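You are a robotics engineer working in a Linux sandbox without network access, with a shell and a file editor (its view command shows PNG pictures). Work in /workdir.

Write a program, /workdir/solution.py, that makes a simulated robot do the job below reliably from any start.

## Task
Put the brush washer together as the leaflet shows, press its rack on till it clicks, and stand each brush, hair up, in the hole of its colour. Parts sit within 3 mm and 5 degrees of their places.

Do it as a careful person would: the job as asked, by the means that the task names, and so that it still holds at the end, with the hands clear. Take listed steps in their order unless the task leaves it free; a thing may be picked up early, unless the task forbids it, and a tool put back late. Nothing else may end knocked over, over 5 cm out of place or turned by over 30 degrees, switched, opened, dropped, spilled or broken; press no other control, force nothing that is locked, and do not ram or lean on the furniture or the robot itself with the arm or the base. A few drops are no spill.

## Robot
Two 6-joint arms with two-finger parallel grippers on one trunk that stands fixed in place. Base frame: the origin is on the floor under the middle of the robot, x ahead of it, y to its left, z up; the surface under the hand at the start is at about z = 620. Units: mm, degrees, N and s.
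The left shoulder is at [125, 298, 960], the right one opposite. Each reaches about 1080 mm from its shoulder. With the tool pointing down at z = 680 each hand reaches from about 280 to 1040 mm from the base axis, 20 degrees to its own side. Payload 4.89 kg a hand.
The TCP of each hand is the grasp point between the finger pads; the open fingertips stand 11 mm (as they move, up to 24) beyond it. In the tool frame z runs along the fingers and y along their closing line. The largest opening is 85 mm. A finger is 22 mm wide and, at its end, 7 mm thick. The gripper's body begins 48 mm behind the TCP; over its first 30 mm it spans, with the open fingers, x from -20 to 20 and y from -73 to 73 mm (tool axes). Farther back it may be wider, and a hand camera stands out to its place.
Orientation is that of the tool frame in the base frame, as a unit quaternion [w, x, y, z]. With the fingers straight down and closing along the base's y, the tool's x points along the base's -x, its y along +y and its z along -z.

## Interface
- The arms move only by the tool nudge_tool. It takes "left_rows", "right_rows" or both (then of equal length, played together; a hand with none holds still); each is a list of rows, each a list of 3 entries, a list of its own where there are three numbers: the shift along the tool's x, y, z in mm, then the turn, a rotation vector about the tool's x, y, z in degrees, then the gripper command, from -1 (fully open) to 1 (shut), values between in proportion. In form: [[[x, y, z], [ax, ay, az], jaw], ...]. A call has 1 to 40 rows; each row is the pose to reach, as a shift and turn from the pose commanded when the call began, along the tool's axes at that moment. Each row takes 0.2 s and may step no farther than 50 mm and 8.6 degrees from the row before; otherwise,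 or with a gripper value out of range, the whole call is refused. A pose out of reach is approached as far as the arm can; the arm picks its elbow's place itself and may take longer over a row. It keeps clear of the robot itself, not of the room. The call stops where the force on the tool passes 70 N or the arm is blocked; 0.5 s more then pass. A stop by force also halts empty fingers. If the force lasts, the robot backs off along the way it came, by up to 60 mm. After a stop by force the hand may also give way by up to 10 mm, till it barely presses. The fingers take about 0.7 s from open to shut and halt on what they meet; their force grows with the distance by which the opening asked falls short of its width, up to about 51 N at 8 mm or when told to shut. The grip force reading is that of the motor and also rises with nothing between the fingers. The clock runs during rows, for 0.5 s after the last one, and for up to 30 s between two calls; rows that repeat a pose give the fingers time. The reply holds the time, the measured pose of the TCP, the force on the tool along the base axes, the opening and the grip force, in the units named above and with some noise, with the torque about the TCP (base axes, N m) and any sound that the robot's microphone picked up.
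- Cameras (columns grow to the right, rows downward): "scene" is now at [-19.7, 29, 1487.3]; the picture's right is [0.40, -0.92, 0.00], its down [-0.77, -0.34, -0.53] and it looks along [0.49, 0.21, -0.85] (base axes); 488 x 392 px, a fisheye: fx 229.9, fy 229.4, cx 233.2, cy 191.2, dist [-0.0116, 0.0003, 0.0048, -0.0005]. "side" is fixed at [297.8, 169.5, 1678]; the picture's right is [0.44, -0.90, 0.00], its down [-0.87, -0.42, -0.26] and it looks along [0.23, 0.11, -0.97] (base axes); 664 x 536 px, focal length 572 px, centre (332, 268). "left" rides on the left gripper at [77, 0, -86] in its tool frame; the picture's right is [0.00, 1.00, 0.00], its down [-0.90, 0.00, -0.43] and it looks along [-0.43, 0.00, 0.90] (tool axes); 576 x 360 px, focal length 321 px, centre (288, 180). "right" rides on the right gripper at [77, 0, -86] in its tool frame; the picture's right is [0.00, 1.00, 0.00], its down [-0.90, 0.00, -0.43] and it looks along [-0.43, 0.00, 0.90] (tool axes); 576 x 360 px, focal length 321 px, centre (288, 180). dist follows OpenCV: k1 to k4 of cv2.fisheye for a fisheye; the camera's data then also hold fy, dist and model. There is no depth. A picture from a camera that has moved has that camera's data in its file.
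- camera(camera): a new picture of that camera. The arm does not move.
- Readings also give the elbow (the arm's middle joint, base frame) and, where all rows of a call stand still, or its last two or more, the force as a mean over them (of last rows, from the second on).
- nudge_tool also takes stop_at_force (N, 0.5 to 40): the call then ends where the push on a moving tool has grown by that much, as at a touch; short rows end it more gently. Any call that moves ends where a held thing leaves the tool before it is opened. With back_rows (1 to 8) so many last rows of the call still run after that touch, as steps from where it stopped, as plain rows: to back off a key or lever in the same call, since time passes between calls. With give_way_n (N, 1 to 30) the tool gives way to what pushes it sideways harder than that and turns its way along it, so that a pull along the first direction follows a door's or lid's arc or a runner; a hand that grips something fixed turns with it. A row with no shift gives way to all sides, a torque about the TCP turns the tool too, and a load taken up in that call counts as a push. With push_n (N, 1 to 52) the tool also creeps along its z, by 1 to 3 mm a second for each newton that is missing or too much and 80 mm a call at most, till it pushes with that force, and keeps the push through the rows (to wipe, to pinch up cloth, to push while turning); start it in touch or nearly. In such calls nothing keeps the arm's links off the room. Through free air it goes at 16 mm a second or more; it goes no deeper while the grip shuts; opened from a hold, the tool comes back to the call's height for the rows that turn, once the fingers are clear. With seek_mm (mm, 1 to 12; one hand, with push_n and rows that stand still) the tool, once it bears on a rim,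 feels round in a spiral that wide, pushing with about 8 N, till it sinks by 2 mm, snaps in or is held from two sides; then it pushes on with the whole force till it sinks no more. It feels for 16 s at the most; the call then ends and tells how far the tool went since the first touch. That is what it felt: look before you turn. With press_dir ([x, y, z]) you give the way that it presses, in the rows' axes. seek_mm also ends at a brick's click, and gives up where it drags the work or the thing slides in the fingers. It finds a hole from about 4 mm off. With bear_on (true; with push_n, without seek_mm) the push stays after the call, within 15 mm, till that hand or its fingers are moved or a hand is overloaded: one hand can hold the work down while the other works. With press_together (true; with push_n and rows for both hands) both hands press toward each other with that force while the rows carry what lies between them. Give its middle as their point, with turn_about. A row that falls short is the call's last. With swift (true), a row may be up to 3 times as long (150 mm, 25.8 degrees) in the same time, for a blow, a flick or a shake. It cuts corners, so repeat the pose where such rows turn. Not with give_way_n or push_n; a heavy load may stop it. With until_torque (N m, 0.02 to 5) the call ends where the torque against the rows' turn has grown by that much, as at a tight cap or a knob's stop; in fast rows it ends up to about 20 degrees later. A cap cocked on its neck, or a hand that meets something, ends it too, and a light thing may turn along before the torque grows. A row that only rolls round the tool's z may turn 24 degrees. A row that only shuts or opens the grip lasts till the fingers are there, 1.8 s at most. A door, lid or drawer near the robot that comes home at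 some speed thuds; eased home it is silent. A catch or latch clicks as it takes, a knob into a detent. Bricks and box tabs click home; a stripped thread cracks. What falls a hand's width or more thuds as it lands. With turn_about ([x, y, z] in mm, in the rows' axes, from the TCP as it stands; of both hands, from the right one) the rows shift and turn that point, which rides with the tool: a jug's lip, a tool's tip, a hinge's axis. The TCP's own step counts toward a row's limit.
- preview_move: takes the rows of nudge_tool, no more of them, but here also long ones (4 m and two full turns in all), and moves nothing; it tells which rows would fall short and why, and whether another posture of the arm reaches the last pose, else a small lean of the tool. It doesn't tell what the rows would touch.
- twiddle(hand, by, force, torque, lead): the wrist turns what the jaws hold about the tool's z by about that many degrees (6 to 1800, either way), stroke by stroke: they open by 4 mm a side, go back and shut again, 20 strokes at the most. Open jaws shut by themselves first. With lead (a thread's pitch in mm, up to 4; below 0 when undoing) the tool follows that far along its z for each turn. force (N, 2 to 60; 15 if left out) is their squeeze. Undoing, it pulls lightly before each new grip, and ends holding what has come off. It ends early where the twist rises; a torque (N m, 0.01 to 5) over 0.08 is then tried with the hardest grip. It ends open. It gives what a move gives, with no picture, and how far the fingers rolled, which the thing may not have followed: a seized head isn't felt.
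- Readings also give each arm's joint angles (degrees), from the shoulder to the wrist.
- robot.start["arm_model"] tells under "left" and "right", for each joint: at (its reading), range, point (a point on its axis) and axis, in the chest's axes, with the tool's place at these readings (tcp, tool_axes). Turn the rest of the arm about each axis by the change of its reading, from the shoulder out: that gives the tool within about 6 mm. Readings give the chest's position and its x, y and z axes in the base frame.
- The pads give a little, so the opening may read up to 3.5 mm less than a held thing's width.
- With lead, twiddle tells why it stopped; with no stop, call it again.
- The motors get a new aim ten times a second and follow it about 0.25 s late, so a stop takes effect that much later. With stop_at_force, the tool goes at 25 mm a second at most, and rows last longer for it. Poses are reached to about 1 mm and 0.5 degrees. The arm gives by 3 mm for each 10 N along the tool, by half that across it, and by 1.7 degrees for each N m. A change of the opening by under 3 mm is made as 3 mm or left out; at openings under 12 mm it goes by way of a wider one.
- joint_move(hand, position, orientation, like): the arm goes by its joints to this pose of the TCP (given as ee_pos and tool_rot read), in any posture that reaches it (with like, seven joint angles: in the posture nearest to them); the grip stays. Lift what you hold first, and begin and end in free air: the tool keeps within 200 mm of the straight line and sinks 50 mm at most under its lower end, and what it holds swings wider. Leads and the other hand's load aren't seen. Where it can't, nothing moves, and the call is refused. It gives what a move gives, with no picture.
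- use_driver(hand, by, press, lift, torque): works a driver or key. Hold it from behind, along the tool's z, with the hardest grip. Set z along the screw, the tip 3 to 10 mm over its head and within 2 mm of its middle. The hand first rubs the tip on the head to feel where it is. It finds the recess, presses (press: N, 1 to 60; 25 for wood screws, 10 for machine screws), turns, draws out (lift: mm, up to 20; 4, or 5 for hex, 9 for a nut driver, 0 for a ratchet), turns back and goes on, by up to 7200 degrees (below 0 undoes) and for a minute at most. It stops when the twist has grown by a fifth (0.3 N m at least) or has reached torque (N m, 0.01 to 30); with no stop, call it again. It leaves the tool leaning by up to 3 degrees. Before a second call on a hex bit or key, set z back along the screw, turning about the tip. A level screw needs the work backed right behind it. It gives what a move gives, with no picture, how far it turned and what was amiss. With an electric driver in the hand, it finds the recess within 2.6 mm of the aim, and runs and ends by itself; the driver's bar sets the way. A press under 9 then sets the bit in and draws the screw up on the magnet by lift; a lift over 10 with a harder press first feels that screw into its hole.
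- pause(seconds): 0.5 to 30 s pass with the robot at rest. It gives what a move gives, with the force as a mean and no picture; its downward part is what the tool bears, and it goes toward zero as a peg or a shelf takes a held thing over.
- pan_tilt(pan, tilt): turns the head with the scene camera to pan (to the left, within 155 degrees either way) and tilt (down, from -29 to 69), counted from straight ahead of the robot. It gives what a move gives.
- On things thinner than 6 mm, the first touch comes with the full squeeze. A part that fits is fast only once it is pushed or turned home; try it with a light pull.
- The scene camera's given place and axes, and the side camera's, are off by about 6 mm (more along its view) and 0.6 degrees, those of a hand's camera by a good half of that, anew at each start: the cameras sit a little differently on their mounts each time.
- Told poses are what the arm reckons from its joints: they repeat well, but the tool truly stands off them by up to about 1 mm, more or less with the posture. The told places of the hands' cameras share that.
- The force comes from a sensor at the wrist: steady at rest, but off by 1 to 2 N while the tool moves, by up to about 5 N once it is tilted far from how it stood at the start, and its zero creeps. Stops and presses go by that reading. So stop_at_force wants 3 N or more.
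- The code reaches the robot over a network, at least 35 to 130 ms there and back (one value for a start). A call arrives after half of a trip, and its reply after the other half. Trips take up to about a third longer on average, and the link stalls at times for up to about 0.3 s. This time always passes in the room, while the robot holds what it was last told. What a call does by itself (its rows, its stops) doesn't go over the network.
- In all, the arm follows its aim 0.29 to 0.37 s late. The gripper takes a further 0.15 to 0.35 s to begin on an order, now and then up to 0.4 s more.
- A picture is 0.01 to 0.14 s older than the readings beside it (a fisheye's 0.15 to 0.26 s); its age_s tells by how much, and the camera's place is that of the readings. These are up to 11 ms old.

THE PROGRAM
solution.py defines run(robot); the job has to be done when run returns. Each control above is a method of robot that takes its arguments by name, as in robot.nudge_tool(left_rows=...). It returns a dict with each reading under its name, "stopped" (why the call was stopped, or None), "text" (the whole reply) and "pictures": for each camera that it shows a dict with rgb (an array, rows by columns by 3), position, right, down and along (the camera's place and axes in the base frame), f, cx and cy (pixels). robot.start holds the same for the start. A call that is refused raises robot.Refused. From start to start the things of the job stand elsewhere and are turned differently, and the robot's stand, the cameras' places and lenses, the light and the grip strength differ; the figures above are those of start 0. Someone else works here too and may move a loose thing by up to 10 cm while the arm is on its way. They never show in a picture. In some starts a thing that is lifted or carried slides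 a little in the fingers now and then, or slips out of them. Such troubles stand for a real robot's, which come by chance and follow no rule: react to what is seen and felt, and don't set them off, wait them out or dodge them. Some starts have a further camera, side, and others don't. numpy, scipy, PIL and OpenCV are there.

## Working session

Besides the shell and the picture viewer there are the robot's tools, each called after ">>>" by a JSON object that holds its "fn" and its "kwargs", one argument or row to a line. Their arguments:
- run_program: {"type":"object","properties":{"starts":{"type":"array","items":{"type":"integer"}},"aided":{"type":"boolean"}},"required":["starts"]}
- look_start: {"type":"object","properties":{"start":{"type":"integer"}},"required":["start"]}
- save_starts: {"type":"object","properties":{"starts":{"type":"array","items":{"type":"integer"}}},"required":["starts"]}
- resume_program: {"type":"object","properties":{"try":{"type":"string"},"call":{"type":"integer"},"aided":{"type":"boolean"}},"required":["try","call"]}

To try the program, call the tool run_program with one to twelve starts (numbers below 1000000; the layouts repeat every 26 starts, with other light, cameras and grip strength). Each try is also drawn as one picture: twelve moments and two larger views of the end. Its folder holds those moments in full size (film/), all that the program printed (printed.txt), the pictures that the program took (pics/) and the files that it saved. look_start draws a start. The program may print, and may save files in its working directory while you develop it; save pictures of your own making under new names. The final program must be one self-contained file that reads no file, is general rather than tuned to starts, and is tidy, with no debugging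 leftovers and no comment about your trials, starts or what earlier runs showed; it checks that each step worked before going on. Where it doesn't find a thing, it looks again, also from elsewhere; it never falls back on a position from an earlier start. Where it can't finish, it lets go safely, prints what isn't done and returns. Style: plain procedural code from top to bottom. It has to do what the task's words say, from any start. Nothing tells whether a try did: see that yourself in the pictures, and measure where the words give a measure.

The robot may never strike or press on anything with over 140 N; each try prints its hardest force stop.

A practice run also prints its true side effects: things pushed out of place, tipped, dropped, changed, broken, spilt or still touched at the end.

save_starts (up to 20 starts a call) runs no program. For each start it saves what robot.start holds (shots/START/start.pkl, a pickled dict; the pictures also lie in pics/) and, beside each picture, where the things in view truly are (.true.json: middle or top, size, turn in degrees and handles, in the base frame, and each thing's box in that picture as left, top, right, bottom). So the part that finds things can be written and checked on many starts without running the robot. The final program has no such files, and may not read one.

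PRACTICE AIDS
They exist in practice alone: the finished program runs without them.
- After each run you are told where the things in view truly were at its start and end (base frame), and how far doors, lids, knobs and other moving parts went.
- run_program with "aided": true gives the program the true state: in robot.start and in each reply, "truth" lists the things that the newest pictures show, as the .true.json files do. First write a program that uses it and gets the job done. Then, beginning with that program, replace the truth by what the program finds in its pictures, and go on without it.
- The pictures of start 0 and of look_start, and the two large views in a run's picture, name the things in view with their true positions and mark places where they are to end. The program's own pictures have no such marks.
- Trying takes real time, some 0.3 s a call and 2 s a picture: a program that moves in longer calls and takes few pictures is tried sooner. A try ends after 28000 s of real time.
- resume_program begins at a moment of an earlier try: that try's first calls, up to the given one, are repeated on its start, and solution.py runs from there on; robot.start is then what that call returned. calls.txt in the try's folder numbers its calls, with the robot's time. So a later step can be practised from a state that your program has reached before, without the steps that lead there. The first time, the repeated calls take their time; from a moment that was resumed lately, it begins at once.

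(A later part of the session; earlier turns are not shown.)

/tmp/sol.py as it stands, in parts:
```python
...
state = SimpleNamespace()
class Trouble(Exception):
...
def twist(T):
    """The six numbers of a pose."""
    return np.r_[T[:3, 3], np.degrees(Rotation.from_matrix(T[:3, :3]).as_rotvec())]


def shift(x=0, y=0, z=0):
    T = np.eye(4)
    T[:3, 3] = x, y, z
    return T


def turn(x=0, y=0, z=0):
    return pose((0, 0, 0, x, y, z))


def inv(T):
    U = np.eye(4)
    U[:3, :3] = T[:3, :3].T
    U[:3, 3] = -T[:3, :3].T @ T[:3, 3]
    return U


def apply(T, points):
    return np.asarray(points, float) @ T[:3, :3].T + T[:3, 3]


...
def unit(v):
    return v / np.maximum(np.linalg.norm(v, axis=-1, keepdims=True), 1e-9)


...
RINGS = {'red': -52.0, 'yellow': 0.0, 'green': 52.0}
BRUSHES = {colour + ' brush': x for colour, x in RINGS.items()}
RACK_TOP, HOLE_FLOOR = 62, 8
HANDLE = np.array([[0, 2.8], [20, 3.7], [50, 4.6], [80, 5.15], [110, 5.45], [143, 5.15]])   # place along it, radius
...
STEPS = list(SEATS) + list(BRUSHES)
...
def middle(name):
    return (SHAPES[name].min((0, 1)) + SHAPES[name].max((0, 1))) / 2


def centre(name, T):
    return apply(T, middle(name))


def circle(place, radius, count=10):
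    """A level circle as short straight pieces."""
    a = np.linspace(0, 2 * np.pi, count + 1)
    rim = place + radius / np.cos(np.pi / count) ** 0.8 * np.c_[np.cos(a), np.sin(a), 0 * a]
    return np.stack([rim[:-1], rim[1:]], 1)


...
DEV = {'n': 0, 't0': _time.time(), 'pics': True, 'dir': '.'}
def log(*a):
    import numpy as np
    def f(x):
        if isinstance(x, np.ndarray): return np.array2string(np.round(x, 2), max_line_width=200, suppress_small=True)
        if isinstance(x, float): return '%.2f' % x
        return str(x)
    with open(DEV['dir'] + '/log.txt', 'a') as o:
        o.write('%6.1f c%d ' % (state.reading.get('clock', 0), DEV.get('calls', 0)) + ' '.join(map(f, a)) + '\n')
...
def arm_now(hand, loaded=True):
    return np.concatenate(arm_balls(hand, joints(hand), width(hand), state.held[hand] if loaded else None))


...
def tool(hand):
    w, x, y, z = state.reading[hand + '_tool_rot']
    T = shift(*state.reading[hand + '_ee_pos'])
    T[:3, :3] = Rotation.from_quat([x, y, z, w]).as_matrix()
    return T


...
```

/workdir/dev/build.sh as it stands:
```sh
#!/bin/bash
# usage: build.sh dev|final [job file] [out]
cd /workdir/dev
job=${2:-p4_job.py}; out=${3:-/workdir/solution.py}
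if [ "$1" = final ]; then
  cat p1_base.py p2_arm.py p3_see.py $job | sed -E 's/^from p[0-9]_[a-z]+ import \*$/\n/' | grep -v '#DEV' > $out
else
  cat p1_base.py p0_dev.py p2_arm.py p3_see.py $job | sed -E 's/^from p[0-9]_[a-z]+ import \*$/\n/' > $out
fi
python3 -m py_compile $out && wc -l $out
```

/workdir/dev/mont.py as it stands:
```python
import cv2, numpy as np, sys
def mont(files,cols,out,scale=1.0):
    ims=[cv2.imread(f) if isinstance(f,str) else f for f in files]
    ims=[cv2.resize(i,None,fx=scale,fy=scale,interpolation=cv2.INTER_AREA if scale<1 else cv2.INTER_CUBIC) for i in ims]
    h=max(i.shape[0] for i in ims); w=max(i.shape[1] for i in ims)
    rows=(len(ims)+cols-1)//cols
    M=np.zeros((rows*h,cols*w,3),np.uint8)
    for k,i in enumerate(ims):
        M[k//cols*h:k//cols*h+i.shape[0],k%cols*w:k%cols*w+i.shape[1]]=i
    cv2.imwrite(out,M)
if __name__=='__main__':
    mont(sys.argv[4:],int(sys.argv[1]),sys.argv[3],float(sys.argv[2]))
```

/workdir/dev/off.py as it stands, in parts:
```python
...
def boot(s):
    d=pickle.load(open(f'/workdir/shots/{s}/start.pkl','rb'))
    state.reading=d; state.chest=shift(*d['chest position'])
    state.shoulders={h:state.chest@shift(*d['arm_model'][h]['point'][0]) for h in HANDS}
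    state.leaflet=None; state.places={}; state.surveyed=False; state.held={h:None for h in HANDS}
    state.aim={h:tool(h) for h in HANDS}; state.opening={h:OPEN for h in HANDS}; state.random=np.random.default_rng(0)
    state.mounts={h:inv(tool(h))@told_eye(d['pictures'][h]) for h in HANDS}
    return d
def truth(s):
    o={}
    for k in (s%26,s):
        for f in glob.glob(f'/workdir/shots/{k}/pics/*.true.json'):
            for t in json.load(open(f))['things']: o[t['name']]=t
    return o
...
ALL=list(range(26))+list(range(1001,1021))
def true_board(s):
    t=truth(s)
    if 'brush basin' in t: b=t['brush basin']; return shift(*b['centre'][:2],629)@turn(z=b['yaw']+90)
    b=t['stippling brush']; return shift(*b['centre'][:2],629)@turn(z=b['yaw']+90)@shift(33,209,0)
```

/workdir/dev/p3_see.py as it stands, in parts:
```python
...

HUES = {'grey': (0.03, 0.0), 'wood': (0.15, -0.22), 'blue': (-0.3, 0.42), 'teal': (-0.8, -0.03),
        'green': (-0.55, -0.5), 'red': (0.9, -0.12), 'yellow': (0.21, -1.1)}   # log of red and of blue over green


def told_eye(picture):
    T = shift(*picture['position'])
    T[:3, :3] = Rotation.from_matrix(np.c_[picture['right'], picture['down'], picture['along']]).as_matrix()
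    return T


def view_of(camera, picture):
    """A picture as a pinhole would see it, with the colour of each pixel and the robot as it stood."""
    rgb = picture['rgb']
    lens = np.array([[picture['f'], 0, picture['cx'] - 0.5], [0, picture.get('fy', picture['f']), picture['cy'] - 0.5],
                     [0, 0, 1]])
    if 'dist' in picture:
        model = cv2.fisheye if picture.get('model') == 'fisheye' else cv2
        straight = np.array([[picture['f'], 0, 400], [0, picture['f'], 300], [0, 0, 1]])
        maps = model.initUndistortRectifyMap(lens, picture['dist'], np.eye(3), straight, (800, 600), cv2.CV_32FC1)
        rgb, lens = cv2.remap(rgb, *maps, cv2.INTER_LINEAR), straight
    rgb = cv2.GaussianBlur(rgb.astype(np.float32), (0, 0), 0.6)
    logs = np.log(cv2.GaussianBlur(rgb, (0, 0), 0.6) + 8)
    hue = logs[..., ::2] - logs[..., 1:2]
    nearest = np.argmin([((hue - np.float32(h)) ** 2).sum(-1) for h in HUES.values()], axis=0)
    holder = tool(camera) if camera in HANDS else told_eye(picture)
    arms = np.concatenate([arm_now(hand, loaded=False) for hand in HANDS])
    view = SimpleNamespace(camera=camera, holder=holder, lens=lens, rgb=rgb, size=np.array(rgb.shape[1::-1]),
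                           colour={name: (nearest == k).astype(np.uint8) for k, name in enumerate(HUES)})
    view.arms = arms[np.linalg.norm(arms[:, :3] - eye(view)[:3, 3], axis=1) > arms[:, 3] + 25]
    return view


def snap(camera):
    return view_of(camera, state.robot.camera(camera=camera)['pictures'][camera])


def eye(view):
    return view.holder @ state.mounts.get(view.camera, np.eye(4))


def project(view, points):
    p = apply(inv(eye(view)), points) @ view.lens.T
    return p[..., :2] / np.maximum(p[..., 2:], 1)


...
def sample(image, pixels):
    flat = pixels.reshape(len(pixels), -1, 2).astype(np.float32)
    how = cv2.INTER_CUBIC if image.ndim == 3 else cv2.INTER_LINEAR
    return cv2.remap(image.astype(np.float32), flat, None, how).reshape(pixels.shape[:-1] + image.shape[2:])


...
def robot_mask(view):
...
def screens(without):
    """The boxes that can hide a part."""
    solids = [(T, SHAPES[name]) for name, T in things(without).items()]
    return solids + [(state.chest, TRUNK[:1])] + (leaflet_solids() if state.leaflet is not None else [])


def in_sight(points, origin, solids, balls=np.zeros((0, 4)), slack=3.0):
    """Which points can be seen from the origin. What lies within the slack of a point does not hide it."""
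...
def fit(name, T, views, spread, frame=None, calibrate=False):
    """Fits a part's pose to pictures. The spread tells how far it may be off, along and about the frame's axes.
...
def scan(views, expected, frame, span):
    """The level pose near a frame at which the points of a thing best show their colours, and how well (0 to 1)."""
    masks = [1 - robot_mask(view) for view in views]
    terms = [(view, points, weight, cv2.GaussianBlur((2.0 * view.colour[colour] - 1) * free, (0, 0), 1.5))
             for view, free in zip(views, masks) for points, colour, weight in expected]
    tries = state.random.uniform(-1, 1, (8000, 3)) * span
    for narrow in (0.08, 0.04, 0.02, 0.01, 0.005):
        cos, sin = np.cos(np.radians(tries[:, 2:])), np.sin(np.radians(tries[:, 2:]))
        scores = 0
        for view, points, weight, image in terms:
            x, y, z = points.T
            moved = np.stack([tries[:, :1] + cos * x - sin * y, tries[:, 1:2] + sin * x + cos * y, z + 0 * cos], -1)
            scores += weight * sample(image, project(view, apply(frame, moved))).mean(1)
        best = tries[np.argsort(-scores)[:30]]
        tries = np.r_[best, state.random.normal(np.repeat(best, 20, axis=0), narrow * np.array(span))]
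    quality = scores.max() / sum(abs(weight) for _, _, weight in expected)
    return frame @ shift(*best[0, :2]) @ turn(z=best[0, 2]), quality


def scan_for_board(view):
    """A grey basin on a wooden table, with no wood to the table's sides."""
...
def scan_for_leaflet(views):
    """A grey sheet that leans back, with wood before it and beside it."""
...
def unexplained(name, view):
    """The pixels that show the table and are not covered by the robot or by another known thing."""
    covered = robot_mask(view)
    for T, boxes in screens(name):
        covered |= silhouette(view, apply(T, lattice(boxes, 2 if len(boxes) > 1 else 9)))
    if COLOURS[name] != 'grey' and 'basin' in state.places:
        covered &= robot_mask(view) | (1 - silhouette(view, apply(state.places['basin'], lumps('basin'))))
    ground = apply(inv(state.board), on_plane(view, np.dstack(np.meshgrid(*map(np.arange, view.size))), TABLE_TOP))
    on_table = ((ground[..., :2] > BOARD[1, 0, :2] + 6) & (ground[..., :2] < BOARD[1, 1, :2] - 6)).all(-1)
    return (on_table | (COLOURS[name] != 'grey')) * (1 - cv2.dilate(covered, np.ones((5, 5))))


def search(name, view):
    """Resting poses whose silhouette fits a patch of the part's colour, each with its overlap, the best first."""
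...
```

View /tmp/a.png

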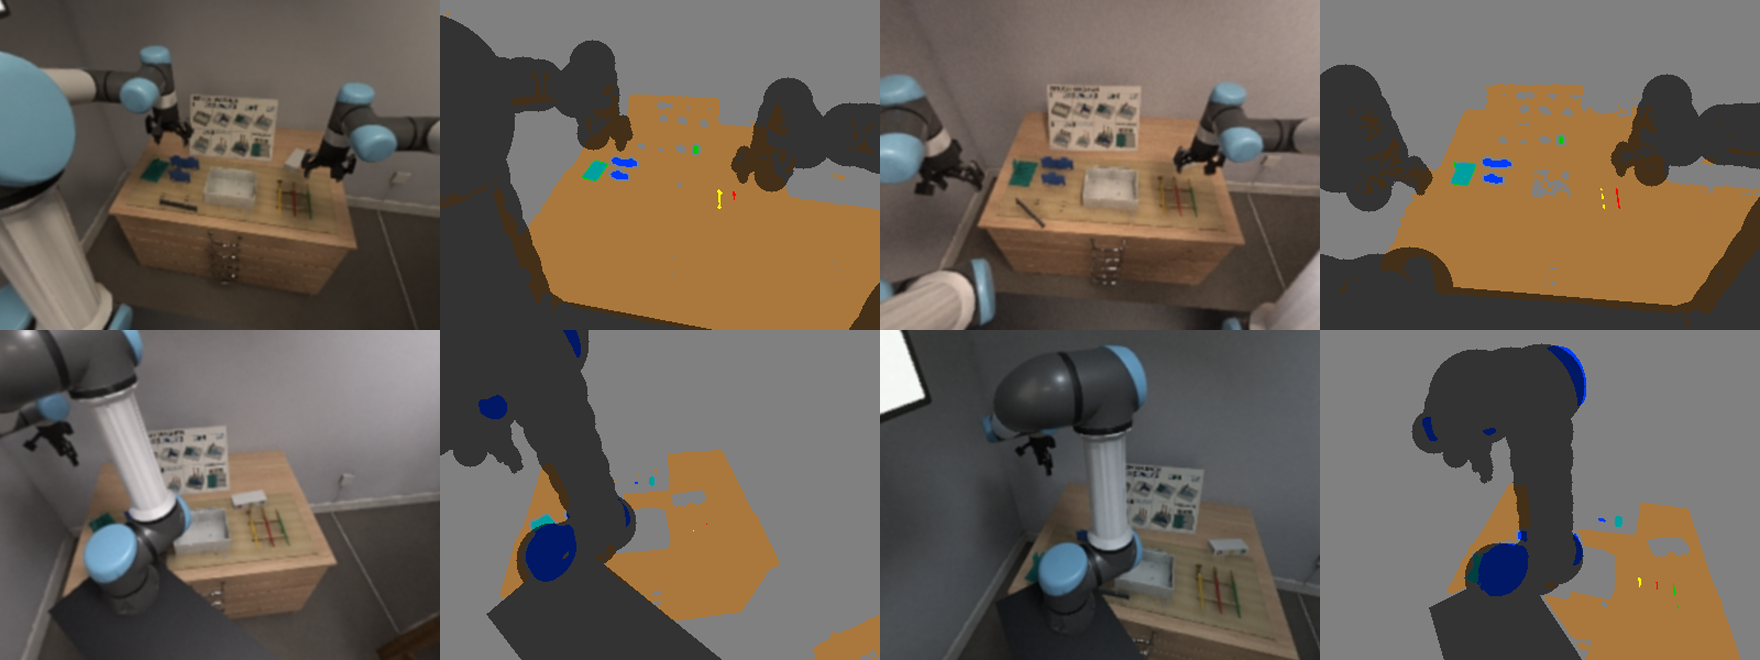

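```bash
cd /workdir && python3 - <<'E'
s=open('dev/p3_see.py').read()
s=s.replace('''HUES = {'grey': (0.03, 0.0), 'wood': (0.15, -0.22), 'blue': (-0.3, 0.42), 'teal': (-0.8, -0.03),
        'green': (-0.55, -0.5), 'red': (0.9, -0.12), 'yellow': (0.21, -1.1)}''','''HUES = {'grey': (0.0, 0.0), 'wood': (0.155, -0.21), 'blue': (-0.3, 0.42), 'teal': (-0.8, -0.03),
        'green': (-0.55, -0.5), 'red': (0.9, -0.12), 'yellow': (0.21, -1.1)}''')
s=s.replace('''def view_of(camera, picture):''','''def colour_cast(camera, hues):
    """The tint that best lays grey and wood on the two commonest hues in all of a camera's pictures."""
    counts = np.histogram2d(*hues.T, bins=120, range=[[-0.6, 0.6]] * 2)[0]
    state.hue_counts[camera] = state.hue_counts.get(camera, 0) + counts
    common = np.log(cv2.GaussianBlur(state.hue_counts[camera], (0, 0), 3) + 1)
    tints = np.array(list(itertools.product(np.arange(-0.2, 0.21, 0.01), repeat=2)))
    scores = sum(weight * sample(common, (tints + HUES[colour])[:, ::-1] * 100 + 59.5)[:]
                 for colour, weight in (('grey', 1), ('wood', 2)))
    return tints[np.argmax(scores - (tints ** 2).sum(1) * 10)]


def view_of(camera, picture):''').replace("* 100 + 59.5)[:]","* 100 + 59.5)")
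s=s.replace('''    nearest = np.argmin([((hue''','''    hue -= colour_cast(camera, hue[(rgb.min(-1) > 30) & (rgb.max(-1) < 240)])
    nearest = np.argmin([((hue''')
open('dev/p3_see.py','w').write(s)
s=open('dev/off.py').read()
s=s.replace("state.leaflet=None;","state.leaflet=None; state.hue_counts={};")
open('dev/off.py','w').write(s)
E
cat > /tmp/t.py <<'E'
import sys; sys.path.insert(0,'/workdir/dev')
from off import *
pal=np.array([[128,128,128],[60,120,170],[255,60,0],[160,160,0],[0,200,0],[0,0,255],[0,255,255]],np.uint8)
ims=[]
for s in ALL:
    d=boot(s); B=true_board(s); o=[]
    for c in ('scene','left','right'):
        v=view_of(c,d['pictures'][c]); o.append(colour_cast(c,np.zeros((0,2))))
        if c=='scene':
            cc=np.log(sample(v.rgb,project(v,apply(B,[[-30,0,5],[-30,-40,5],[-60,-40,5],[-50,-20,5],[-10,-20,5]])))+8); o.append(np.median(cc[:,::2]-cc[:,1:2],0))
            Bs,q=scan_for_board(v)
        elif s in (1011,1018,1005,19,1003,1010,1012,1014):
            lab=sum(k*v.colour[c] for k,c in enumerate(HUES)); m=robot_mask(v)
            ims+=[v.rgb[...,::-1].astype(np.uint8),(pal[lab]*(1-.6*m[...,None])).astype(np.uint8)]
    print(s,*o,twist(inv(B)@Bs)[[0,1,5]].round(),'%.2f'%q)
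mont(ims,4,'/tmp/a.png',.55)
E
python3 /tmp/t.py
```

```text
0 [-0.1   0.19] [ 0.03 -0.05] [-0.03  0.01] [ 0.03 -0.05] [ 293. -212.   16.] 0.23
1 [0.05 0.03] [0.01 0.01] [0.01 0.05] [-0.04  0.04] [ 2. -2. -1.] 0.71
2 [-0.07  0.18] [ 0.05 -0.03] [0.02 0.03] [ 0.02 -0.03] [-504.  671.   70.] 0.24
3 [ 0.01 -0.01] [-0.01 -0.04] [ 0.02 -0.01] [ 0.01 -0.03] [-0.  7.  0.] 0.72
4 [-0.02  0.04] [-0.05  0.02] [ 0.02 -0.01] [-0.05  0.  ] [-7.  0. -0.] 0.76
5 [0.03 0.02] [-0.   -0.02] [ 0.03 -0.01] [-0.01  0.  ] [ 6. 10.  1.] 0.76
6 [-0.1   0.18] [ 0.01 -0.04] [ 0.04 -0.04] [ 0.   -0.05] [-555.  101.   86.] 0.25
7 [-0.04  0.04] [-0.06  0.02] [ 0.04 -0.03] [0. 0.] [-6.  5.  3.] 0.64
8 [0.01 0.03] [-0.01 -0.  ] [0.02 0.02] [-0.04  0.02] [ 8. -8. -1.] 0.57
9 [0.06 0.01] [ 0.02 -0.03] [ 0.02 -0.03] [-0.01  0.01] [-0.  1. -0.] 0.64
10 [ 0.03 -0.01] [ 0.01 -0.04] [ 0.06 -0.03] [-0.02 -0.01] [-11.  12.   1.] 0.71
11 [ 0.03 -0.04] [-0.01 -0.07] [ 0.01 -0.04] [-0.02 -0.07] [11. 11.  2.] 0.77
12 [0.02 0.  ] [-0.01 -0.02] [0.02 0.01] [ 0.03 -0.03] [-2.  8.  0.] 0.76
13 [-0.15  0.2 ] [-0.03 -0.01] [-0.04  0.02] [-0.06 -0.01] [-485.  498.  -88.] 0.28
14 [-0.12  0.2 ] [-0.02  0.02] [ 0.07 -0.02] [ 0.03 -0.01] [-198. -738.  -31.] 0.23
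15 [-0.18  0.2 ] [-0.06 -0.  ] [-0.04 -0.01] [ 0.   -0.04] [-478.  257.   98.] 0.30
16 [0.02 0.02] [-0.01 -0.  ] [0.05 0.02] [0.04 0.05] [-16.  -3.   0.] 0.64
17 [0.   0.02] [-0.04  0.  ] [0.01 0.02] [ 0.05 -0.11] [11. -3. -1.] 0.67
18 [-0.2  0.2] [-0.08 -0.01] [ 0.   -0.07] [ 0.01 -0.04] [-458.  189.   92.] 0.22
19 [-0.02  0.03] [-0.06  0.01] [-0.01  0.02] [0.   0.01] [21. -3. -0.] 0.63
20 [-0.02  0.01] [-0.04 -0.02] [ 0.02 -0.02] [ 0.02 -0.04] [ -3. -11.  -0.] 0.80
21 [-0.09  0.16] [ 0.04 -0.05] [ 0.02 -0.01] [ 0.03 -0.03] [-485.  256.  -81.] 0.24
22 [-0.11  0.19] [-0.   -0.01] [ 0.   -0.02] [ 0.   -0.02] [ 219. -265.   19.] 0.23
23 [-0.12  0.2 ] [-0.01 -0.01] [0.01 0.  ] [-0.01 -0.03] [ 170. -311.  -30.] 0.25
24 [0.   0.01] [-0.03 -0.02] [-0.05  0.04] [-0.03 -0.02] [  5. -10.   1.] 0.72
25 [-0.03  0.03] [-0.05  0.01] [0.04 0.  ] [ 0.02 -0.01] [-8.  2. -1.] 0.78
1001 [-0.11  0.17] [ 0.   -0.03] [0. 0.] [ 0.02 -0.03] [-584. -137.   78.] 0.25
1002 [ 0.04 -0.02] [-0.   -0.04] [ 0.05 -0.02] [ 0.02 -0.07] [ 8. -1.  0.] 0.72
1003 [-0.14  0.2 ] [-0.03  0.02] [-0.05  0.02] [-0.03  0.02] [ 310. -251.   29.] 0.28
1004 [-0.02  0.05] [-0.07  0.04] [-0.05  0.03] [-0.01  0.04] [-14.   8.  -1.] 0.56
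1005 [0.04 0.01] [ 0.02 -0.02] [-0.01  0.02] [0.03 0.  ] [13.  6. -1.] 0.64
1006 [0.03 0.02] [-0.01  0.01] [-0.03  0.03] [-0.02  0.  ] [ 5. -6. -1.] 0.80
1007 [-0.15  0.2 ] [-0.02 -0.01] [-0.03  0.02] [-0.02 -0.02] [-570. -140.  -33.] 0.17
1008 [0.03 0.  ] [ 0.   -0.02] [-0.01  0.02] [ 0.02 -0.06] [10.  2. -1.] 0.71
1009 [0.03 0.  ] [-0.   -0.02] [ 0.06 -0.03] [-0.01  0.  ] [ 9. 20. -0.] 0.74
1010 [-0.09  0.17] [ 0.03 -0.04] [-0.03 -0.02] [-0.05 -0.01] [ 205. -240.   21.] 0.25
1011 [ 0.09 -0.09] [ 0.07 -0.13] [ 0.06 -0.13] [-0.01 -0.09] [  1. -13.  -0.] 0.62
1012 [ 0.05 -0.02] [ 0.02 -0.05] [-0.01  0.  ] [-0.02 -0.04] [4. 6. 0.] 0.72
1013 [0.01 0.  ] [-0.02 -0.03] [ 0.02 -0.01] [ 0.02 -0.01] [  6. -11.  -3.] 0.66
1014 [-0.13  0.19] [-0.03  0.01] [-0.07  0.  ] [-0.05  0.  ] [ 238. -221.   12.] 0.21
1015 [-0.01  0.04] [-0.03  0.01] [-0.03  0.06] [0.02 0.  ] [ 3. 15.  1.] 0.81
1016 [0.01 0.01] [-0.02 -0.01] [0. 0.] [0.01 0.  ] [19. 15. -1.] 0.69
1017 [0.   0.02] [-0.03 -0.01] [0.02 0.  ] [-0.03  0.  ] [ -3. -12.  -1.] 0.73
1018 [ 0.12 -0.07] [ 0.1 -0.1] [ 0.16 -0.09] [ 0.05 -0.08] [-9. 12.  1.] 0.73
1019 [0.   0.07] [-0.02  0.04] [0.04 0.05] [-0.02  0.03] [-13.  11.  -2.] 0.74
1020 [0.02 0.03] [-0.01  0.01] [0.03 0.02] [-0.02  0.09] [-6.  2. -0.] 0.76
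```

View /tmp/a.png

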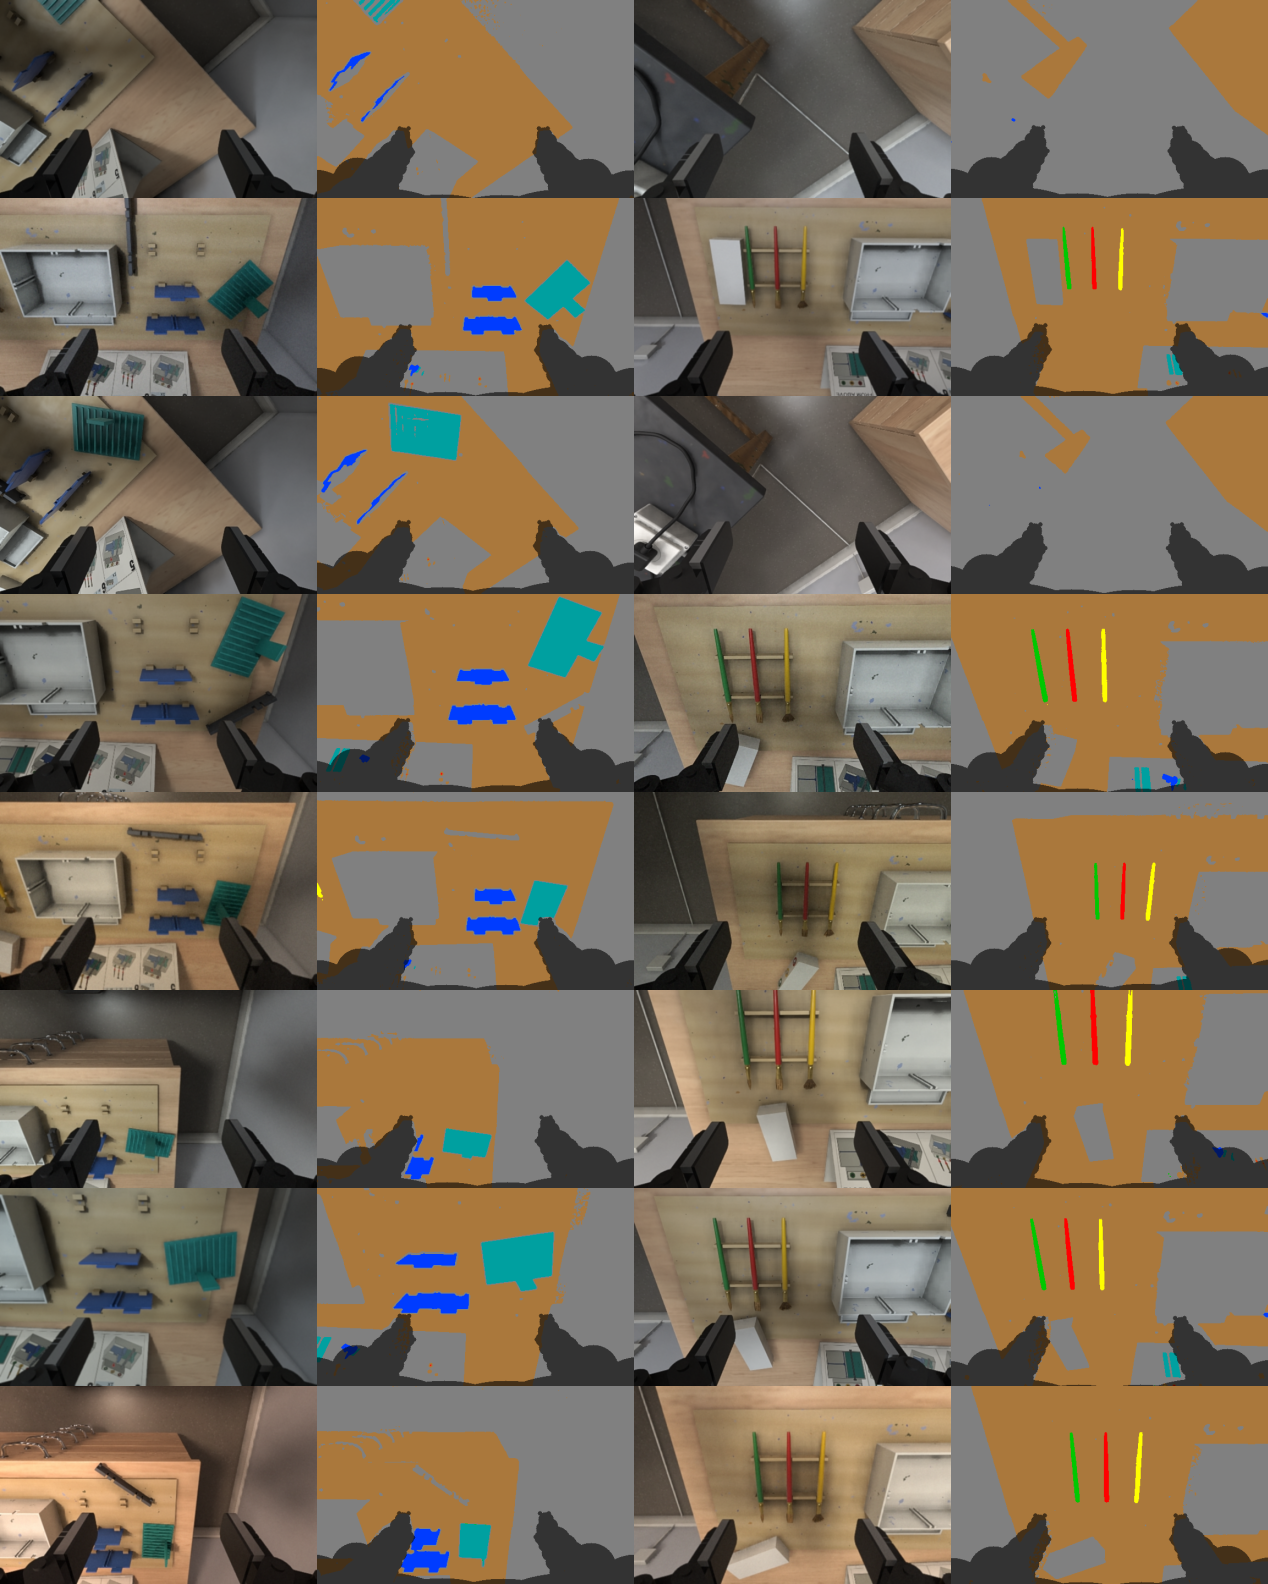

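```bash
cd /workdir && python3 - <<'E'
s=open('dev/p3_see.py').read()
a=s.index("    rgb = cv2.GaussianBlur(rgb.astype"); b=s.index('def snap')
s=s[:a]+'''    rgb = cv2.GaussianBlur(rgb.astype(np.float32), (0, 0), 0.6)
    view = SimpleNamespace(camera=camera, holder=tool(camera) if camera in HANDS else told_eye(picture), lens=lens,
                           rgb=rgb, size=np.array(rgb.shape[1::-1]))
    arms = np.concatenate([arm_now(hand, loaded=False) for hand in HANDS])
    view.arms = arms[np.linalg.norm(arms[:, :3] - eye(view)[:3, 3], axis=1) > arms[:, 3] + 25]
    view.robot = robot_mask(view)
    logs = np.log(cv2.GaussianBlur(rgb, (0, 0), 0.6) + 8)
    hue = logs[..., ::2] - logs[..., 1:2]
    hue -= colour_cast(camera, hue[(rgb.min(-1) > 30) & (rgb.max(-1) < 240) & (view.robot == 0)])
    nearest = np.argmin([((hue - np.float32(h)) ** 2).sum(-1) for h in HUES.values()], axis=0)
    view.colour = {name: np.uint8(nearest == k) for k, name in enumerate(HUES)}
    return view


'''+s[b:]
s=s.replace('''    scores = sum(weight * sample(common, (tints + HUES[colour])[:, ::-1] * 100 + 59.5)
                 for colour, weight in (('grey', 1), ('wood', 2)))
    return tints[np.argmax(scores - (tints ** 2).sum(1) * 10)]''','''    scores = sum(sample(common, (tints + HUES[colour])[:, ::-1] * 100 + 59.5) for colour in ('grey', 'wood'))
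    return tints[np.argmax(scores - 25 * (tints ** 2).sum(1))]''')
s=s.replace('''    masks = [1 - robot_mask(view) for view in views]
    terms = [(view, points, weight, cv2.GaussianBlur((2.0 * view.colour[colour] - 1) * free, (0, 0), 1.5))
             for view, free in zip(views, masks) for points, colour, weight in expected]''','''    terms = [(view, points, weight, cv2.GaussianBlur((2.0 * view.colour[colour] - 1) * (1 - view.robot), (0, 0), 1.5))
             for view in views for points, colour, weight in expected]''')
s=s.replace("covered = robot_mask(view)","covered = view.robot.copy()").replace("covered &= robot_mask(view) |","covered &= view.robot |")
open('dev/p3_see.py','w').write(s)
E
python3 /tmp/t.py | awk '{printf "%s   ", $0; if (NR%2==0) print ""}'
```

```text
0 [ 0.05 -0.01] [ 0.03 -0.05] [-0.02  0.02] [ 0.04 -0.05] [14.  5. -0.] 0.70   1 [0.05 0.02] [0.01 0.01] [0.   0.04] [-0.04  0.04] [ 2. -2. -0.] 0.71   
2 [0.07 0.  ] [ 0.05 -0.03] [0.01 0.02] [ 0.02 -0.03] [-4. -7. -1.] 0.70   3 [ 0.01 -0.01] [-0.01 -0.04] [ 0.02 -0.01] [ 0.01 -0.04] [-0.  7.  0.] 0.72   
4 [-0.02  0.04] [-0.05  0.02] [ 0.02 -0.01] [-0.04  0.  ] [-7.  0. -0.] 0.76   5 [0.03 0.02] [-0.   -0.02] [ 0.03 -0.01] [-0.01  0.  ] [ 6. 10.  1.] 0.76   
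6 [ 0.04 -0.01] [ 0.01 -0.04] [ 0.04 -0.04] [ 0.   -0.05] [-18.   7.   1.] 0.75   7 [-0.04  0.04] [-0.06  0.02] [ 0.04 -0.03] [ 0.   -0.01] [-6.  5.  3.] 0.64   
8 [0.01 0.03] [-0.01 -0.  ] [0.03 0.01] [-0.04  0.01] [ 8. -8. -1.] 0.57   9 [0.06 0.02] [ 0.02 -0.03] [ 0.05 -0.01] [-0.01  0.  ] [1. 2. 0.] 0.63   
10 [0.03 0.  ] [ 0.01 -0.04] [ 0.05 -0.04] [-0.02 -0.01] [-13.  12.   0.] 0.71   11 [ 0.03 -0.03] [-0.01 -0.07] [ 0.01 -0.04] [-0.01 -0.06] [13. 10.  2.] 0.76   
12 [0.02 0.  ] [-0.01 -0.02] [0.02 0.  ] [ 0.04 -0.03] [-2.  8.  0.] 0.76   13 [0.   0.01] [-0.03 -0.01] [-0.04  0.02] [-0.06 -0.01] [ 6. -3. -1.] 0.74   
14 [0.02 0.03] [-0.02  0.02] [ 0.06 -0.02] [ 0.03 -0.02] [ 2. -6. -0.] 0.71   15 [-0.03  0.02] [-0.06 -0.  ] [-0.03 -0.01] [ 0.   -0.04] [-7. -3. -1.] 0.69   
16 [0.01 0.02] [-0.01 -0.  ] [0.04 0.02] [0.03 0.05] [-18.  -4.   0.] 0.64   17 [0.   0.01] [-0.04  0.  ] [0.01 0.02] [ 0.04 -0.1 ] [ 7. -3. -1.] 0.67   
18 [-0.05  0.02] [-0.08 -0.01] [ 0.   -0.07] [ 0.01 -0.04] [  6. -11.  -3.] 0.68   19 [-0.02  0.02] [-0.06  0.01] [-0.01  0.02] [0. 0.] [20. -3. -1.] 0.63   
20 [-0.02  0.  ] [-0.04 -0.02] [ 0.03 -0.02] [ 0.02 -0.04] [ -2. -12.  -0.] 0.80   21 [ 0.06 -0.03] [ 0.04 -0.05] [ 0.02 -0.02] [ 0.03 -0.03] [ 8.  2. -0.] 0.72   
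22 [0.03 0.  ] [-0.   -0.01] [ 0.01 -0.02] [ 0.01 -0.02] [ 4. 13.  0.] 0.74   23 [0.02 0.03] [-0.01 -0.01] [0.01 0.  ] [-0.01 -0.03] [-8.  2.  1.] 0.65   
24 [0.   0.01] [-0.03 -0.02] [-0.05  0.04] [-0.03 -0.02] [  5. -10.   1.] 0.72   25 [-0.02  0.03] [-0.05  0.01] [ 0.04 -0.01] [ 0.02 -0.01] [-8.  1. -1.] 0.79   
1001 [0.03 0.  ] [ 0.   -0.03] [0. 0.] [ 0.02 -0.03] [-2. -0.  0.] 0.68   1002 [ 0.04 -0.02] [-0.   -0.04] [ 0.05 -0.03] [ 0.03 -0.06] [ 8. -1.  0.] 0.72   
1003 [0.   0.03] [-0.03  0.02] [-0.04  0.02] [-0.03  0.02] [19. 12. -1.] 0.68   1004 [-0.02  0.05] [-0.07  0.04] [-0.04  0.03] [-0.01  0.04] [-14.   8.  -1.] 0.56   
1005 [0.04 0.  ] [ 0.02 -0.02] [-0.01  0.02] [0.03 0.  ] [12.  6. -1.] 0.65   1006 [0.03 0.02] [-0.01  0.01] [-0.01  0.03] [-0.01  0.  ] [ 5. -6. -1.] 0.80   
1007 [0.   0.01] [-0.02 -0.01] [-0.03  0.02] [-0.02 -0.02] [2. 8. 0.] 0.63   1008 [0.03 0.  ] [ 0.   -0.02] [0.   0.02] [ 0.03 -0.06] [10.  2. -1.] 0.71   
1009 [0.03 0.  ] [-0.   -0.02] [ 0.06 -0.03] [-0.01  0.  ] [ 9. 20. -0.] 0.74   1010 [ 0.06 -0.02] [ 0.03 -0.04] [-0.02 -0.02] [-0.05 -0.01] [-13. -14.  -0.] 0.66   
1011 [ 0.08 -0.08] [ 0.07 -0.13] [ 0.07 -0.12] [ 0.   -0.09] [  3. -12.  -0.] 0.61   1012 [ 0.05 -0.02] [ 0.02 -0.05] [-0.01  0.  ] [-0.01 -0.04] [4. 6. 0.] 0.72   
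1013 [0.01 0.  ] [-0.02 -0.03] [ 0.02 -0.01] [ 0.01 -0.01] [  6. -11.  -3.] 0.66   1014 [0.01 0.01] [-0.03  0.01] [-0.04  0.01] [-0.04  0.  ] [-14.  -9.   1.] 0.67   
1015 [-0.01  0.03] [-0.03  0.01] [-0.03  0.06] [ 0.01 -0.01] [ 4. 16.  1.] 0.82   1016 [0.01 0.01] [-0.02 -0.01] [0. 0.] [0.01 0.  ] [19. 15. -1.] 0.69   
1017 [0.   0.01] [-0.03 -0.01] [ 0.02 -0.01] [-0.03  0.  ] [ -4. -13.  -1.] 0.73   1018 [ 0.11 -0.06] [ 0.1 -0.1] [ 0.15 -0.09] [ 0.05 -0.08] [-11.  13.   1.] 0.72   
1019 [0.   0.06] [-0.02  0.04] [0.04 0.05] [-0.01  0.03] [-13.  10.  -2.] 0.74   1020 [0.02 0.02] [-0.01  0.01] [0.03 0.01] [-0.02  0.08] [-4.  1. -0.] 0.77   
```

```bash
cd /workdir && cat >> dev/p3_see.py <<'E'


def ring_match(T, views):
    """How many of the rack's rings show their colour where this pose puts them, less those that do not."""
    total = 0.0
    for view, (colour, x) in itertools.product(views, RINGS.items()):
        points, origin = apply(T, circle([x, 0, RACK_TOP + 0.1], 9)[:, 0]), eye(view)[:3, 3]
        pixels = project(view, points)
        seen = in_sight(points, origin, screens('rack'), view.arms) & ((pixels > 0) & (pixels < view.size)).all(1)
        if unit(origin - points[0]) @ T[:3, 2] > 0.2:
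            total += np.mean(seen * (1.5 * sample(view.colour[colour], pixels) - 0.5))
    return total


def lookalikes(name, T):
    """The pose, and the half turns of it that may be mistaken for it."""
    halves = {'long divider': 'z', 'scrub plate': 'z', 'rack': 'xyz', 'comb': '', 'short divider': '', 'basin': ''}
    about = shift(z=HANDLE[-1, 0] / 2) if name in BRUSHES else shift(*middle(name) * [0, 0, 1])
    return [T] + [T @ about @ turn(**{axis: 180}) @ inv(about) for axis in halves.get(name, 'y')]


def best_fit(name, poses, views, spread):
    fits = [fit(name, T, views, spread) for T in poses]
    if name == 'rack':
        for result in fits:
            result.merit += 10 * ring_match(result.pose, views)
    return max(fits, key=lambda result: result.merit)


def recognise(name, view):
    """The pose of a part in one picture, or None."""
    found = search(name, view)
    poses = [T for overlap, T in found if overlap > max(0.4, found[0][0] - 0.15)]
    log('search', name, [round(overlap, 2) for overlap, _ in found]) #DEV
    if poses:
        result = best_fit(name, poses, [view], LOOSE)
        if result.share > 0.6:
            return result.pose
    return None
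E
sed -i 's/^def told_eye/LOOSE = (5, 5, 6, 4, 4, 5)\n\n\ndef told_eye/' dev/p3_see.py
cat >> dev/off.py <<'E'
TRUE={'basin':'brush basin','comb':'wiper comb','rack':'brush rack','red brush':'flat wash brush','yellow brush':'stippling brush','green brush':'pointed brush'}
E
cat > dev/t_search.py <<'E'
from off import *
DEV['pics']=len(sys.argv)<6
for s in map(int,sys.argv[1:]):
    d=boot(s); t=truth(s); t0=time.time()
    state.board=true_board(s)
    V=[view_of(h,d['pictures'][h]) for h in ('left','right','scene')]
    state.leaflet=scan_for_leaflet(V)[0]; state.places['basin']=state.board
    o=[]
    for v in V[:2]:
        for name in ['basin']+STEPS[:3]+STEPS[5:]+['rack','comb']:
            if name in state.places and name!='basin': continue
            n=DEV['n']; f=search(name,v); P=[T for ov,T in f if ov>max(.4,f[0][0]-.15)]
            if not P: continue
            r=best_fit(name,P,[v],LOOSE); k=t.get(TRUE.get(name,name))
            e=np.linalg.norm(centre(name,r.pose)-k['centre']) if k else -1
            ok=r.share>.6
            if ok and name!='basin': state.places[name]=r.pose
            o.append(('%s o%.2f s%.2f e%.0f'%(name[:3],f[0][0],r.share,e))+('' if ok else ' REJ')+(' BAD#%d'%(n+1) if ok and e>12 else ''))
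    print(s,' | '.join(o),'%.0fs'%(time.time()-t0))
E
python3 dev/t_search.py 0 1 2 3 4 5 6 7 8 9 10 11 12 13 14 15 16 17 18 19 20 21 22 23 24 25
```

```text
0 bas o0.81 s0.81 e16 BAD#1 | lon o0.82 s0.95 e4 | sho o0.83 s0.96 e3 | scr o0.88 s0.91 e24 BAD#11 | com o0.53 s0.94 e4 | bas o0.92 s0.79 e4 | red o0.46 s0.95 e19 BAD#19 | yel o0.46 s0.97 e22 BAD#21 | gre o0.47 s0.92 e18 BAD#23 | rac o0.81 s0.85 e2 4s
1 bas o0.74 s0.75 e4 | sho o0.41 s0.88 e88 BAD#33 | scr o0.95 s0.89 e18 BAD#35 | com o0.44 s0.64 e240 BAD#38 | bas o0.92 s0.74 e21 BAD#42 | red o0.60 s1.00 e15 BAD#46 | yel o0.62 s1.00 e17 BAD#48 | gre o0.60 s0.87 e37 BAD#50 | rac o0.92 s0.95 e6 4s
2 lon o0.58 s0.50 e89 REJ | sho o0.46 s0.67 e3 | scr o0.56 s0.79 e43 BAD#59 | com o0.45 s0.51 e224 REJ | bas o0.69 s0.93 e5 | red o0.46 s0.97 e15 BAD#69 | yel o0.49 s0.99 e18 BAD#71 | gre o0.45 s0.91 e14 BAD#73 | rac o0.90 s1.00 e3 5s
3 bas o0.86 s0.81 e55 BAD#79 | lon o0.76 s0.87 e6 | sho o0.71 s0.91 e8 | scr o0.81 s0.97 e7 | com o0.72 s0.92 e6 | bas o0.85 s0.84 e8 | red o0.60 s1.00 e18 BAD#101 | yel o0.65 s1.00 e14 BAD#105 | gre o0.61 s0.81 e14 BAD#109 4s
4 bas o0.78 s0.65 e47 BAD#113 | lon o0.59 s0.83 e2 | sho o0.81 s0.93 e8 | scr o0.82 s0.95 e4 | com o0.61 s0.89 e3 | bas o0.94 s0.97 e7 | red o0.45 s0.95 e15 BAD#136 | yel o0.46 s0.95 e17 BAD#138 | gre o0.46 s0.93 e12 BAD#140 | rac o0.89 s0.96 e5 4s
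5 bas o0.91 s0.72 e47 BAD#146 | lon o0.76 s0.88 e6 | sho o0.81 s0.87 e6 | scr o0.85 s0.95 e5 | com o0.69 s0.95 e6 | bas o0.92 s0.93 e6 | red o0.46 s0.96 e18 BAD#167 | yel o0.46 s0.82 e19 BAD#169 | gre o0.45 s0.93 e14 BAD#171 | rac o0.87 s0.92 e5 4s
6 bas o0.81 s0.71 e58 BAD#177 | lon o0.56 s0.56 e38 REJ | sho o0.50 s0.52 e94 REJ | scr o0.84 s0.82 e14 BAD#189 | com o0.69 s0.85 e3 | bas o0.90 s0.97 e8 | red o0.51 s0.92 e16 BAD#199 | yel o0.51 s0.95 e21 BAD#201 | gre o0.49 s0.96 e17 BAD#203 | rac o0.91 s1.00 e6 4s
7 bas o0.88 s0.90 e5 | lon o0.77 s0.79 e5 | sho o0.79 s0.82 e4 | scr o0.83 s0.84 e13 BAD#217 | rac o0.43 s0.91 e20 BAD#221 | com o0.73 s0.73 e356 BAD#223 | bas o0.82 s0.93 e8 | red o0.43 s0.80 e24 BAD#229 | yel o0.40 s0.68 e32 BAD#230 | gre o0.43 s1.00 e22 BAD#231 4s
8 bas o0.82 s0.93 e9 | lon o0.56 s0.55 e11 REJ | sho o0.45 s0.72 e12 BAD#241 | scr o0.65 s0.81 e36 BAD#245 | red o0.52 s0.91 e30 BAD#249 | yel o0.52 s0.88 e24 BAD#251 | gre o0.65 s1.00 e19 BAD#253 | rac o0.45 s0.42 e624 REJ | com o0.74 s0.96 e5 | bas o0.90 s0.99 e5 | lon o0.60 s0.67 e34 BAD#266 | rac o0.70 s0.75 e61 BAD#270 5s
9 bas o0.54 s0.75 e22 BAD#274 | bas o0.94 s0.93 e4 | red o0.48 s0.94 e19 BAD#282 | yel o0.47 s0.98 e19 BAD#284 | gre o0.46 s0.90 e16 BAD#286 | rac o0.84 s0.89 e5 3s
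10 bas o0.88 s0.74 e9 | lon o0.64 s0.92 e3 | sho o0.50 s0.86 e2 | scr o0.89 s0.93 e16 BAD#300 | com o0.65 s0.83 e30 BAD#303 | bas o0.89 s0.83 e8 | red o0.46 s0.97 e23 BAD#309 | yel o0.49 s0.95 e27 BAD#311 | gre o0.47 s0.93 e16 BAD#313 | rac o0.91 s0.96 e10 5s
11 bas o0.86 s0.73 e35 BAD#319 | lon o0.67 s0.86 e8 | sho o0.79 s0.91 e9 | scr o0.82 s0.88 e7 | rac o0.52 s0.84 e468 BAD#335 | com o0.63 s0.95 e7 | bas o0.88 s0.90 e7 | red o0.46 s1.00 e14 BAD#347 | yel o0.46 s0.83 e15 BAD#349 | gre o0.45 s0.97 e19 BAD#351 4s
12 bas o0.57 s0.68 e40 BAD#353 | lon o0.71 s0.53 e91 REJ | sho o0.78 s0.66 e157 BAD#361 | scr o0.88 s0.98 e4 | rac o0.59 s0.93 e576 BAD#368 | com o0.47 s0.87 e20 BAD#372 | bas o0.63 s0.59 e50 REJ | red o0.74 s1.00 e14 BAD#380 | yel o0.75 s1.00 e18 BAD#382 | gre o0.73 s1.00 e14 BAD#384 3s
13 bas o0.89 s0.66 e34 BAD#386 | lon o0.83 s0.94 e6 | sho o0.86 s0.98 e5 | scr o0.87 s0.96 e4 | com o0.79 s0.94 e4 | bas o0.91 s0.94 e7 | red o0.46 s1.00 e19 BAD#408 | yel o0.48 s0.99 e22 BAD#410 | gre o0.46 s0.99 e12 BAD#412 | rac o0.79 s0.89 e7 4s
14 bas o0.47 s0.65 e13 BAD#418 | lon o0.71 s0.60 e33 BAD#422 | sho o0.53 s0.66 e87 BAD#426 | scr o0.86 s0.90 e7 | yel o0.67 s0.96 e21 BAD#434 | com o0.61 s0.80 e8 | red o0.65 s1.00 e16 BAD#438 | gre o0.64 s1.00 e12 BAD#440 | rac o0.98 s0.99 e6 3s
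15 bas o0.87 s0.94 e6 | lon o0.79 s0.98 e6 | sho o0.82 s0.95 e6 | scr o0.87 s0.94 e19 BAD#454 | rac o0.50 s0.87 e397 BAD#458 | com o0.67 s0.90 e6 | bas o0.85 s0.71 e47 BAD#464 | red o0.45 s0.97 e15 BAD#468 | yel o0.47 s0.96 e19 BAD#470 | gre o0.47 s1.00 e15 BAD#472 4s
16 bas o0.62 s0.62 e-1 | lon o0.40 s0.63 e12 | scr o0.74 s0.91 e19 BAD#479 | com o0.56 s0.58 e241 REJ 4s
17 bas o0.51 s0.56 e-1 REJ | lon o0.41 s0.80 e9 | scr o0.84 s0.93 e12 | rac o0.85 s0.83 e434 BAD#495 | com o0.51 s0.69 e83 BAD#499 3s
18 bas o0.90 s0.70 e22 BAD#503 | lon o0.81 s0.94 e9 | sho o0.83 s0.98 e8 | scr o0.88 s0.91 e19 BAD#515 | com o0.74 s0.86 e8 | bas o0.85 s0.87 e14 BAD#520 | red o0.56 s0.96 e16 BAD#524 | yel o0.58 s1.00 e18 BAD#526 | gre o0.58 s0.99 e49 BAD#528 | rac o0.93 s0.94 e6 5s
19 bas o0.64 s0.51 e-1 REJ | sho o0.43 s0.73 e81 BAD#536 | rac o0.83 s0.74 e478 BAD#540 | com o0.71 s0.66 e303 BAD#544 4s
20 bas o0.85 s0.77 e28 BAD#546 | lon o0.58 s0.82 e10 | sho o0.75 s0.98 e13 BAD#554 | scr o0.85 s0.92 e17 BAD#558 | com o0.55 s0.64 e15 BAD#562 | bas o0.92 s0.58 e9 REJ | red o0.53 s0.95 e18 BAD#570 | yel o0.54 s1.00 e23 BAD#572 | gre o0.53 s1.00 e16 BAD#574 | rac o0.72 s0.57 e27 REJ 4s
21 bas o0.79 s0.72 e54 BAD#580 | lon o0.56 s0.79 e4 | sho o0.78 s0.75 e7 | scr o0.81 s0.87 e10 | com o0.72 s0.93 e5 | bas o0.76 s0.88 e4 | red o0.63 s1.00 e15 BAD#602 | yel o0.65 s1.00 e21 BAD#604 | gre o0.63 s0.87 e33 BAD#606 | rac o0.88 s0.79 e7 4s
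22 lon o0.68 s0.83 e4 | sho o0.82 s0.91 e4 | scr o0.88 s0.95 e12 | com o0.74 s0.98 e4 | bas o0.92 s0.96 e5 | red o0.45 s0.96 e21 BAD#630 | yel o0.46 s0.96 e18 BAD#632 | gre o0.45 s0.93 e16 BAD#634 | rac o0.87 s1.00 e5 5s
23 bas o0.79 s0.93 e5 | lon o0.84 s0.86 e6 | sho o0.86 s0.99 e5 | scr o0.66 s0.76 e38 BAD#650 | red o0.70 s1.00 e23 BAD#654 | yel o0.53 s0.97 e18 BAD#657 | com o0.80 s0.94 e2 | bas o0.92 s0.90 e5 | gre o0.45 s0.93 e16 BAD#665 | rac o0.83 s0.85 e7 4s
24 bas o0.65 s0.68 e22 BAD#671 | lon o0.73 s0.82 e55 BAD#675 | scr o0.85 s0.91 e15 BAD#679 | rac o0.51 s0.78 e487 BAD#683 | com o0.43 s0.64 e34 BAD#687 | bas o0.87 s0.76 e29 BAD#689 | red o0.46 s0.93 e19 BAD#693 | yel o0.45 s0.99 e17 BAD#695 | gre o0.46 s0.94 e20 BAD#697 3s
25 bas o0.71 s0.84 e9 | lon o0.76 s0.83 e6 | sho o0.77 s0.89 e6 | scr o0.81 s0.95 e7 | rac o0.60 s0.63 e663 BAD#715 | com o0.68 s0.90 e225 BAD#719 | bas o0.74 s0.67 e35 BAD#723 | red o0.66 s1.00 e17 BAD#727 | yel o0.68 s1.00 e21 BAD#729 | gre o0.67 s0.89 e19 BAD#731 4s
```

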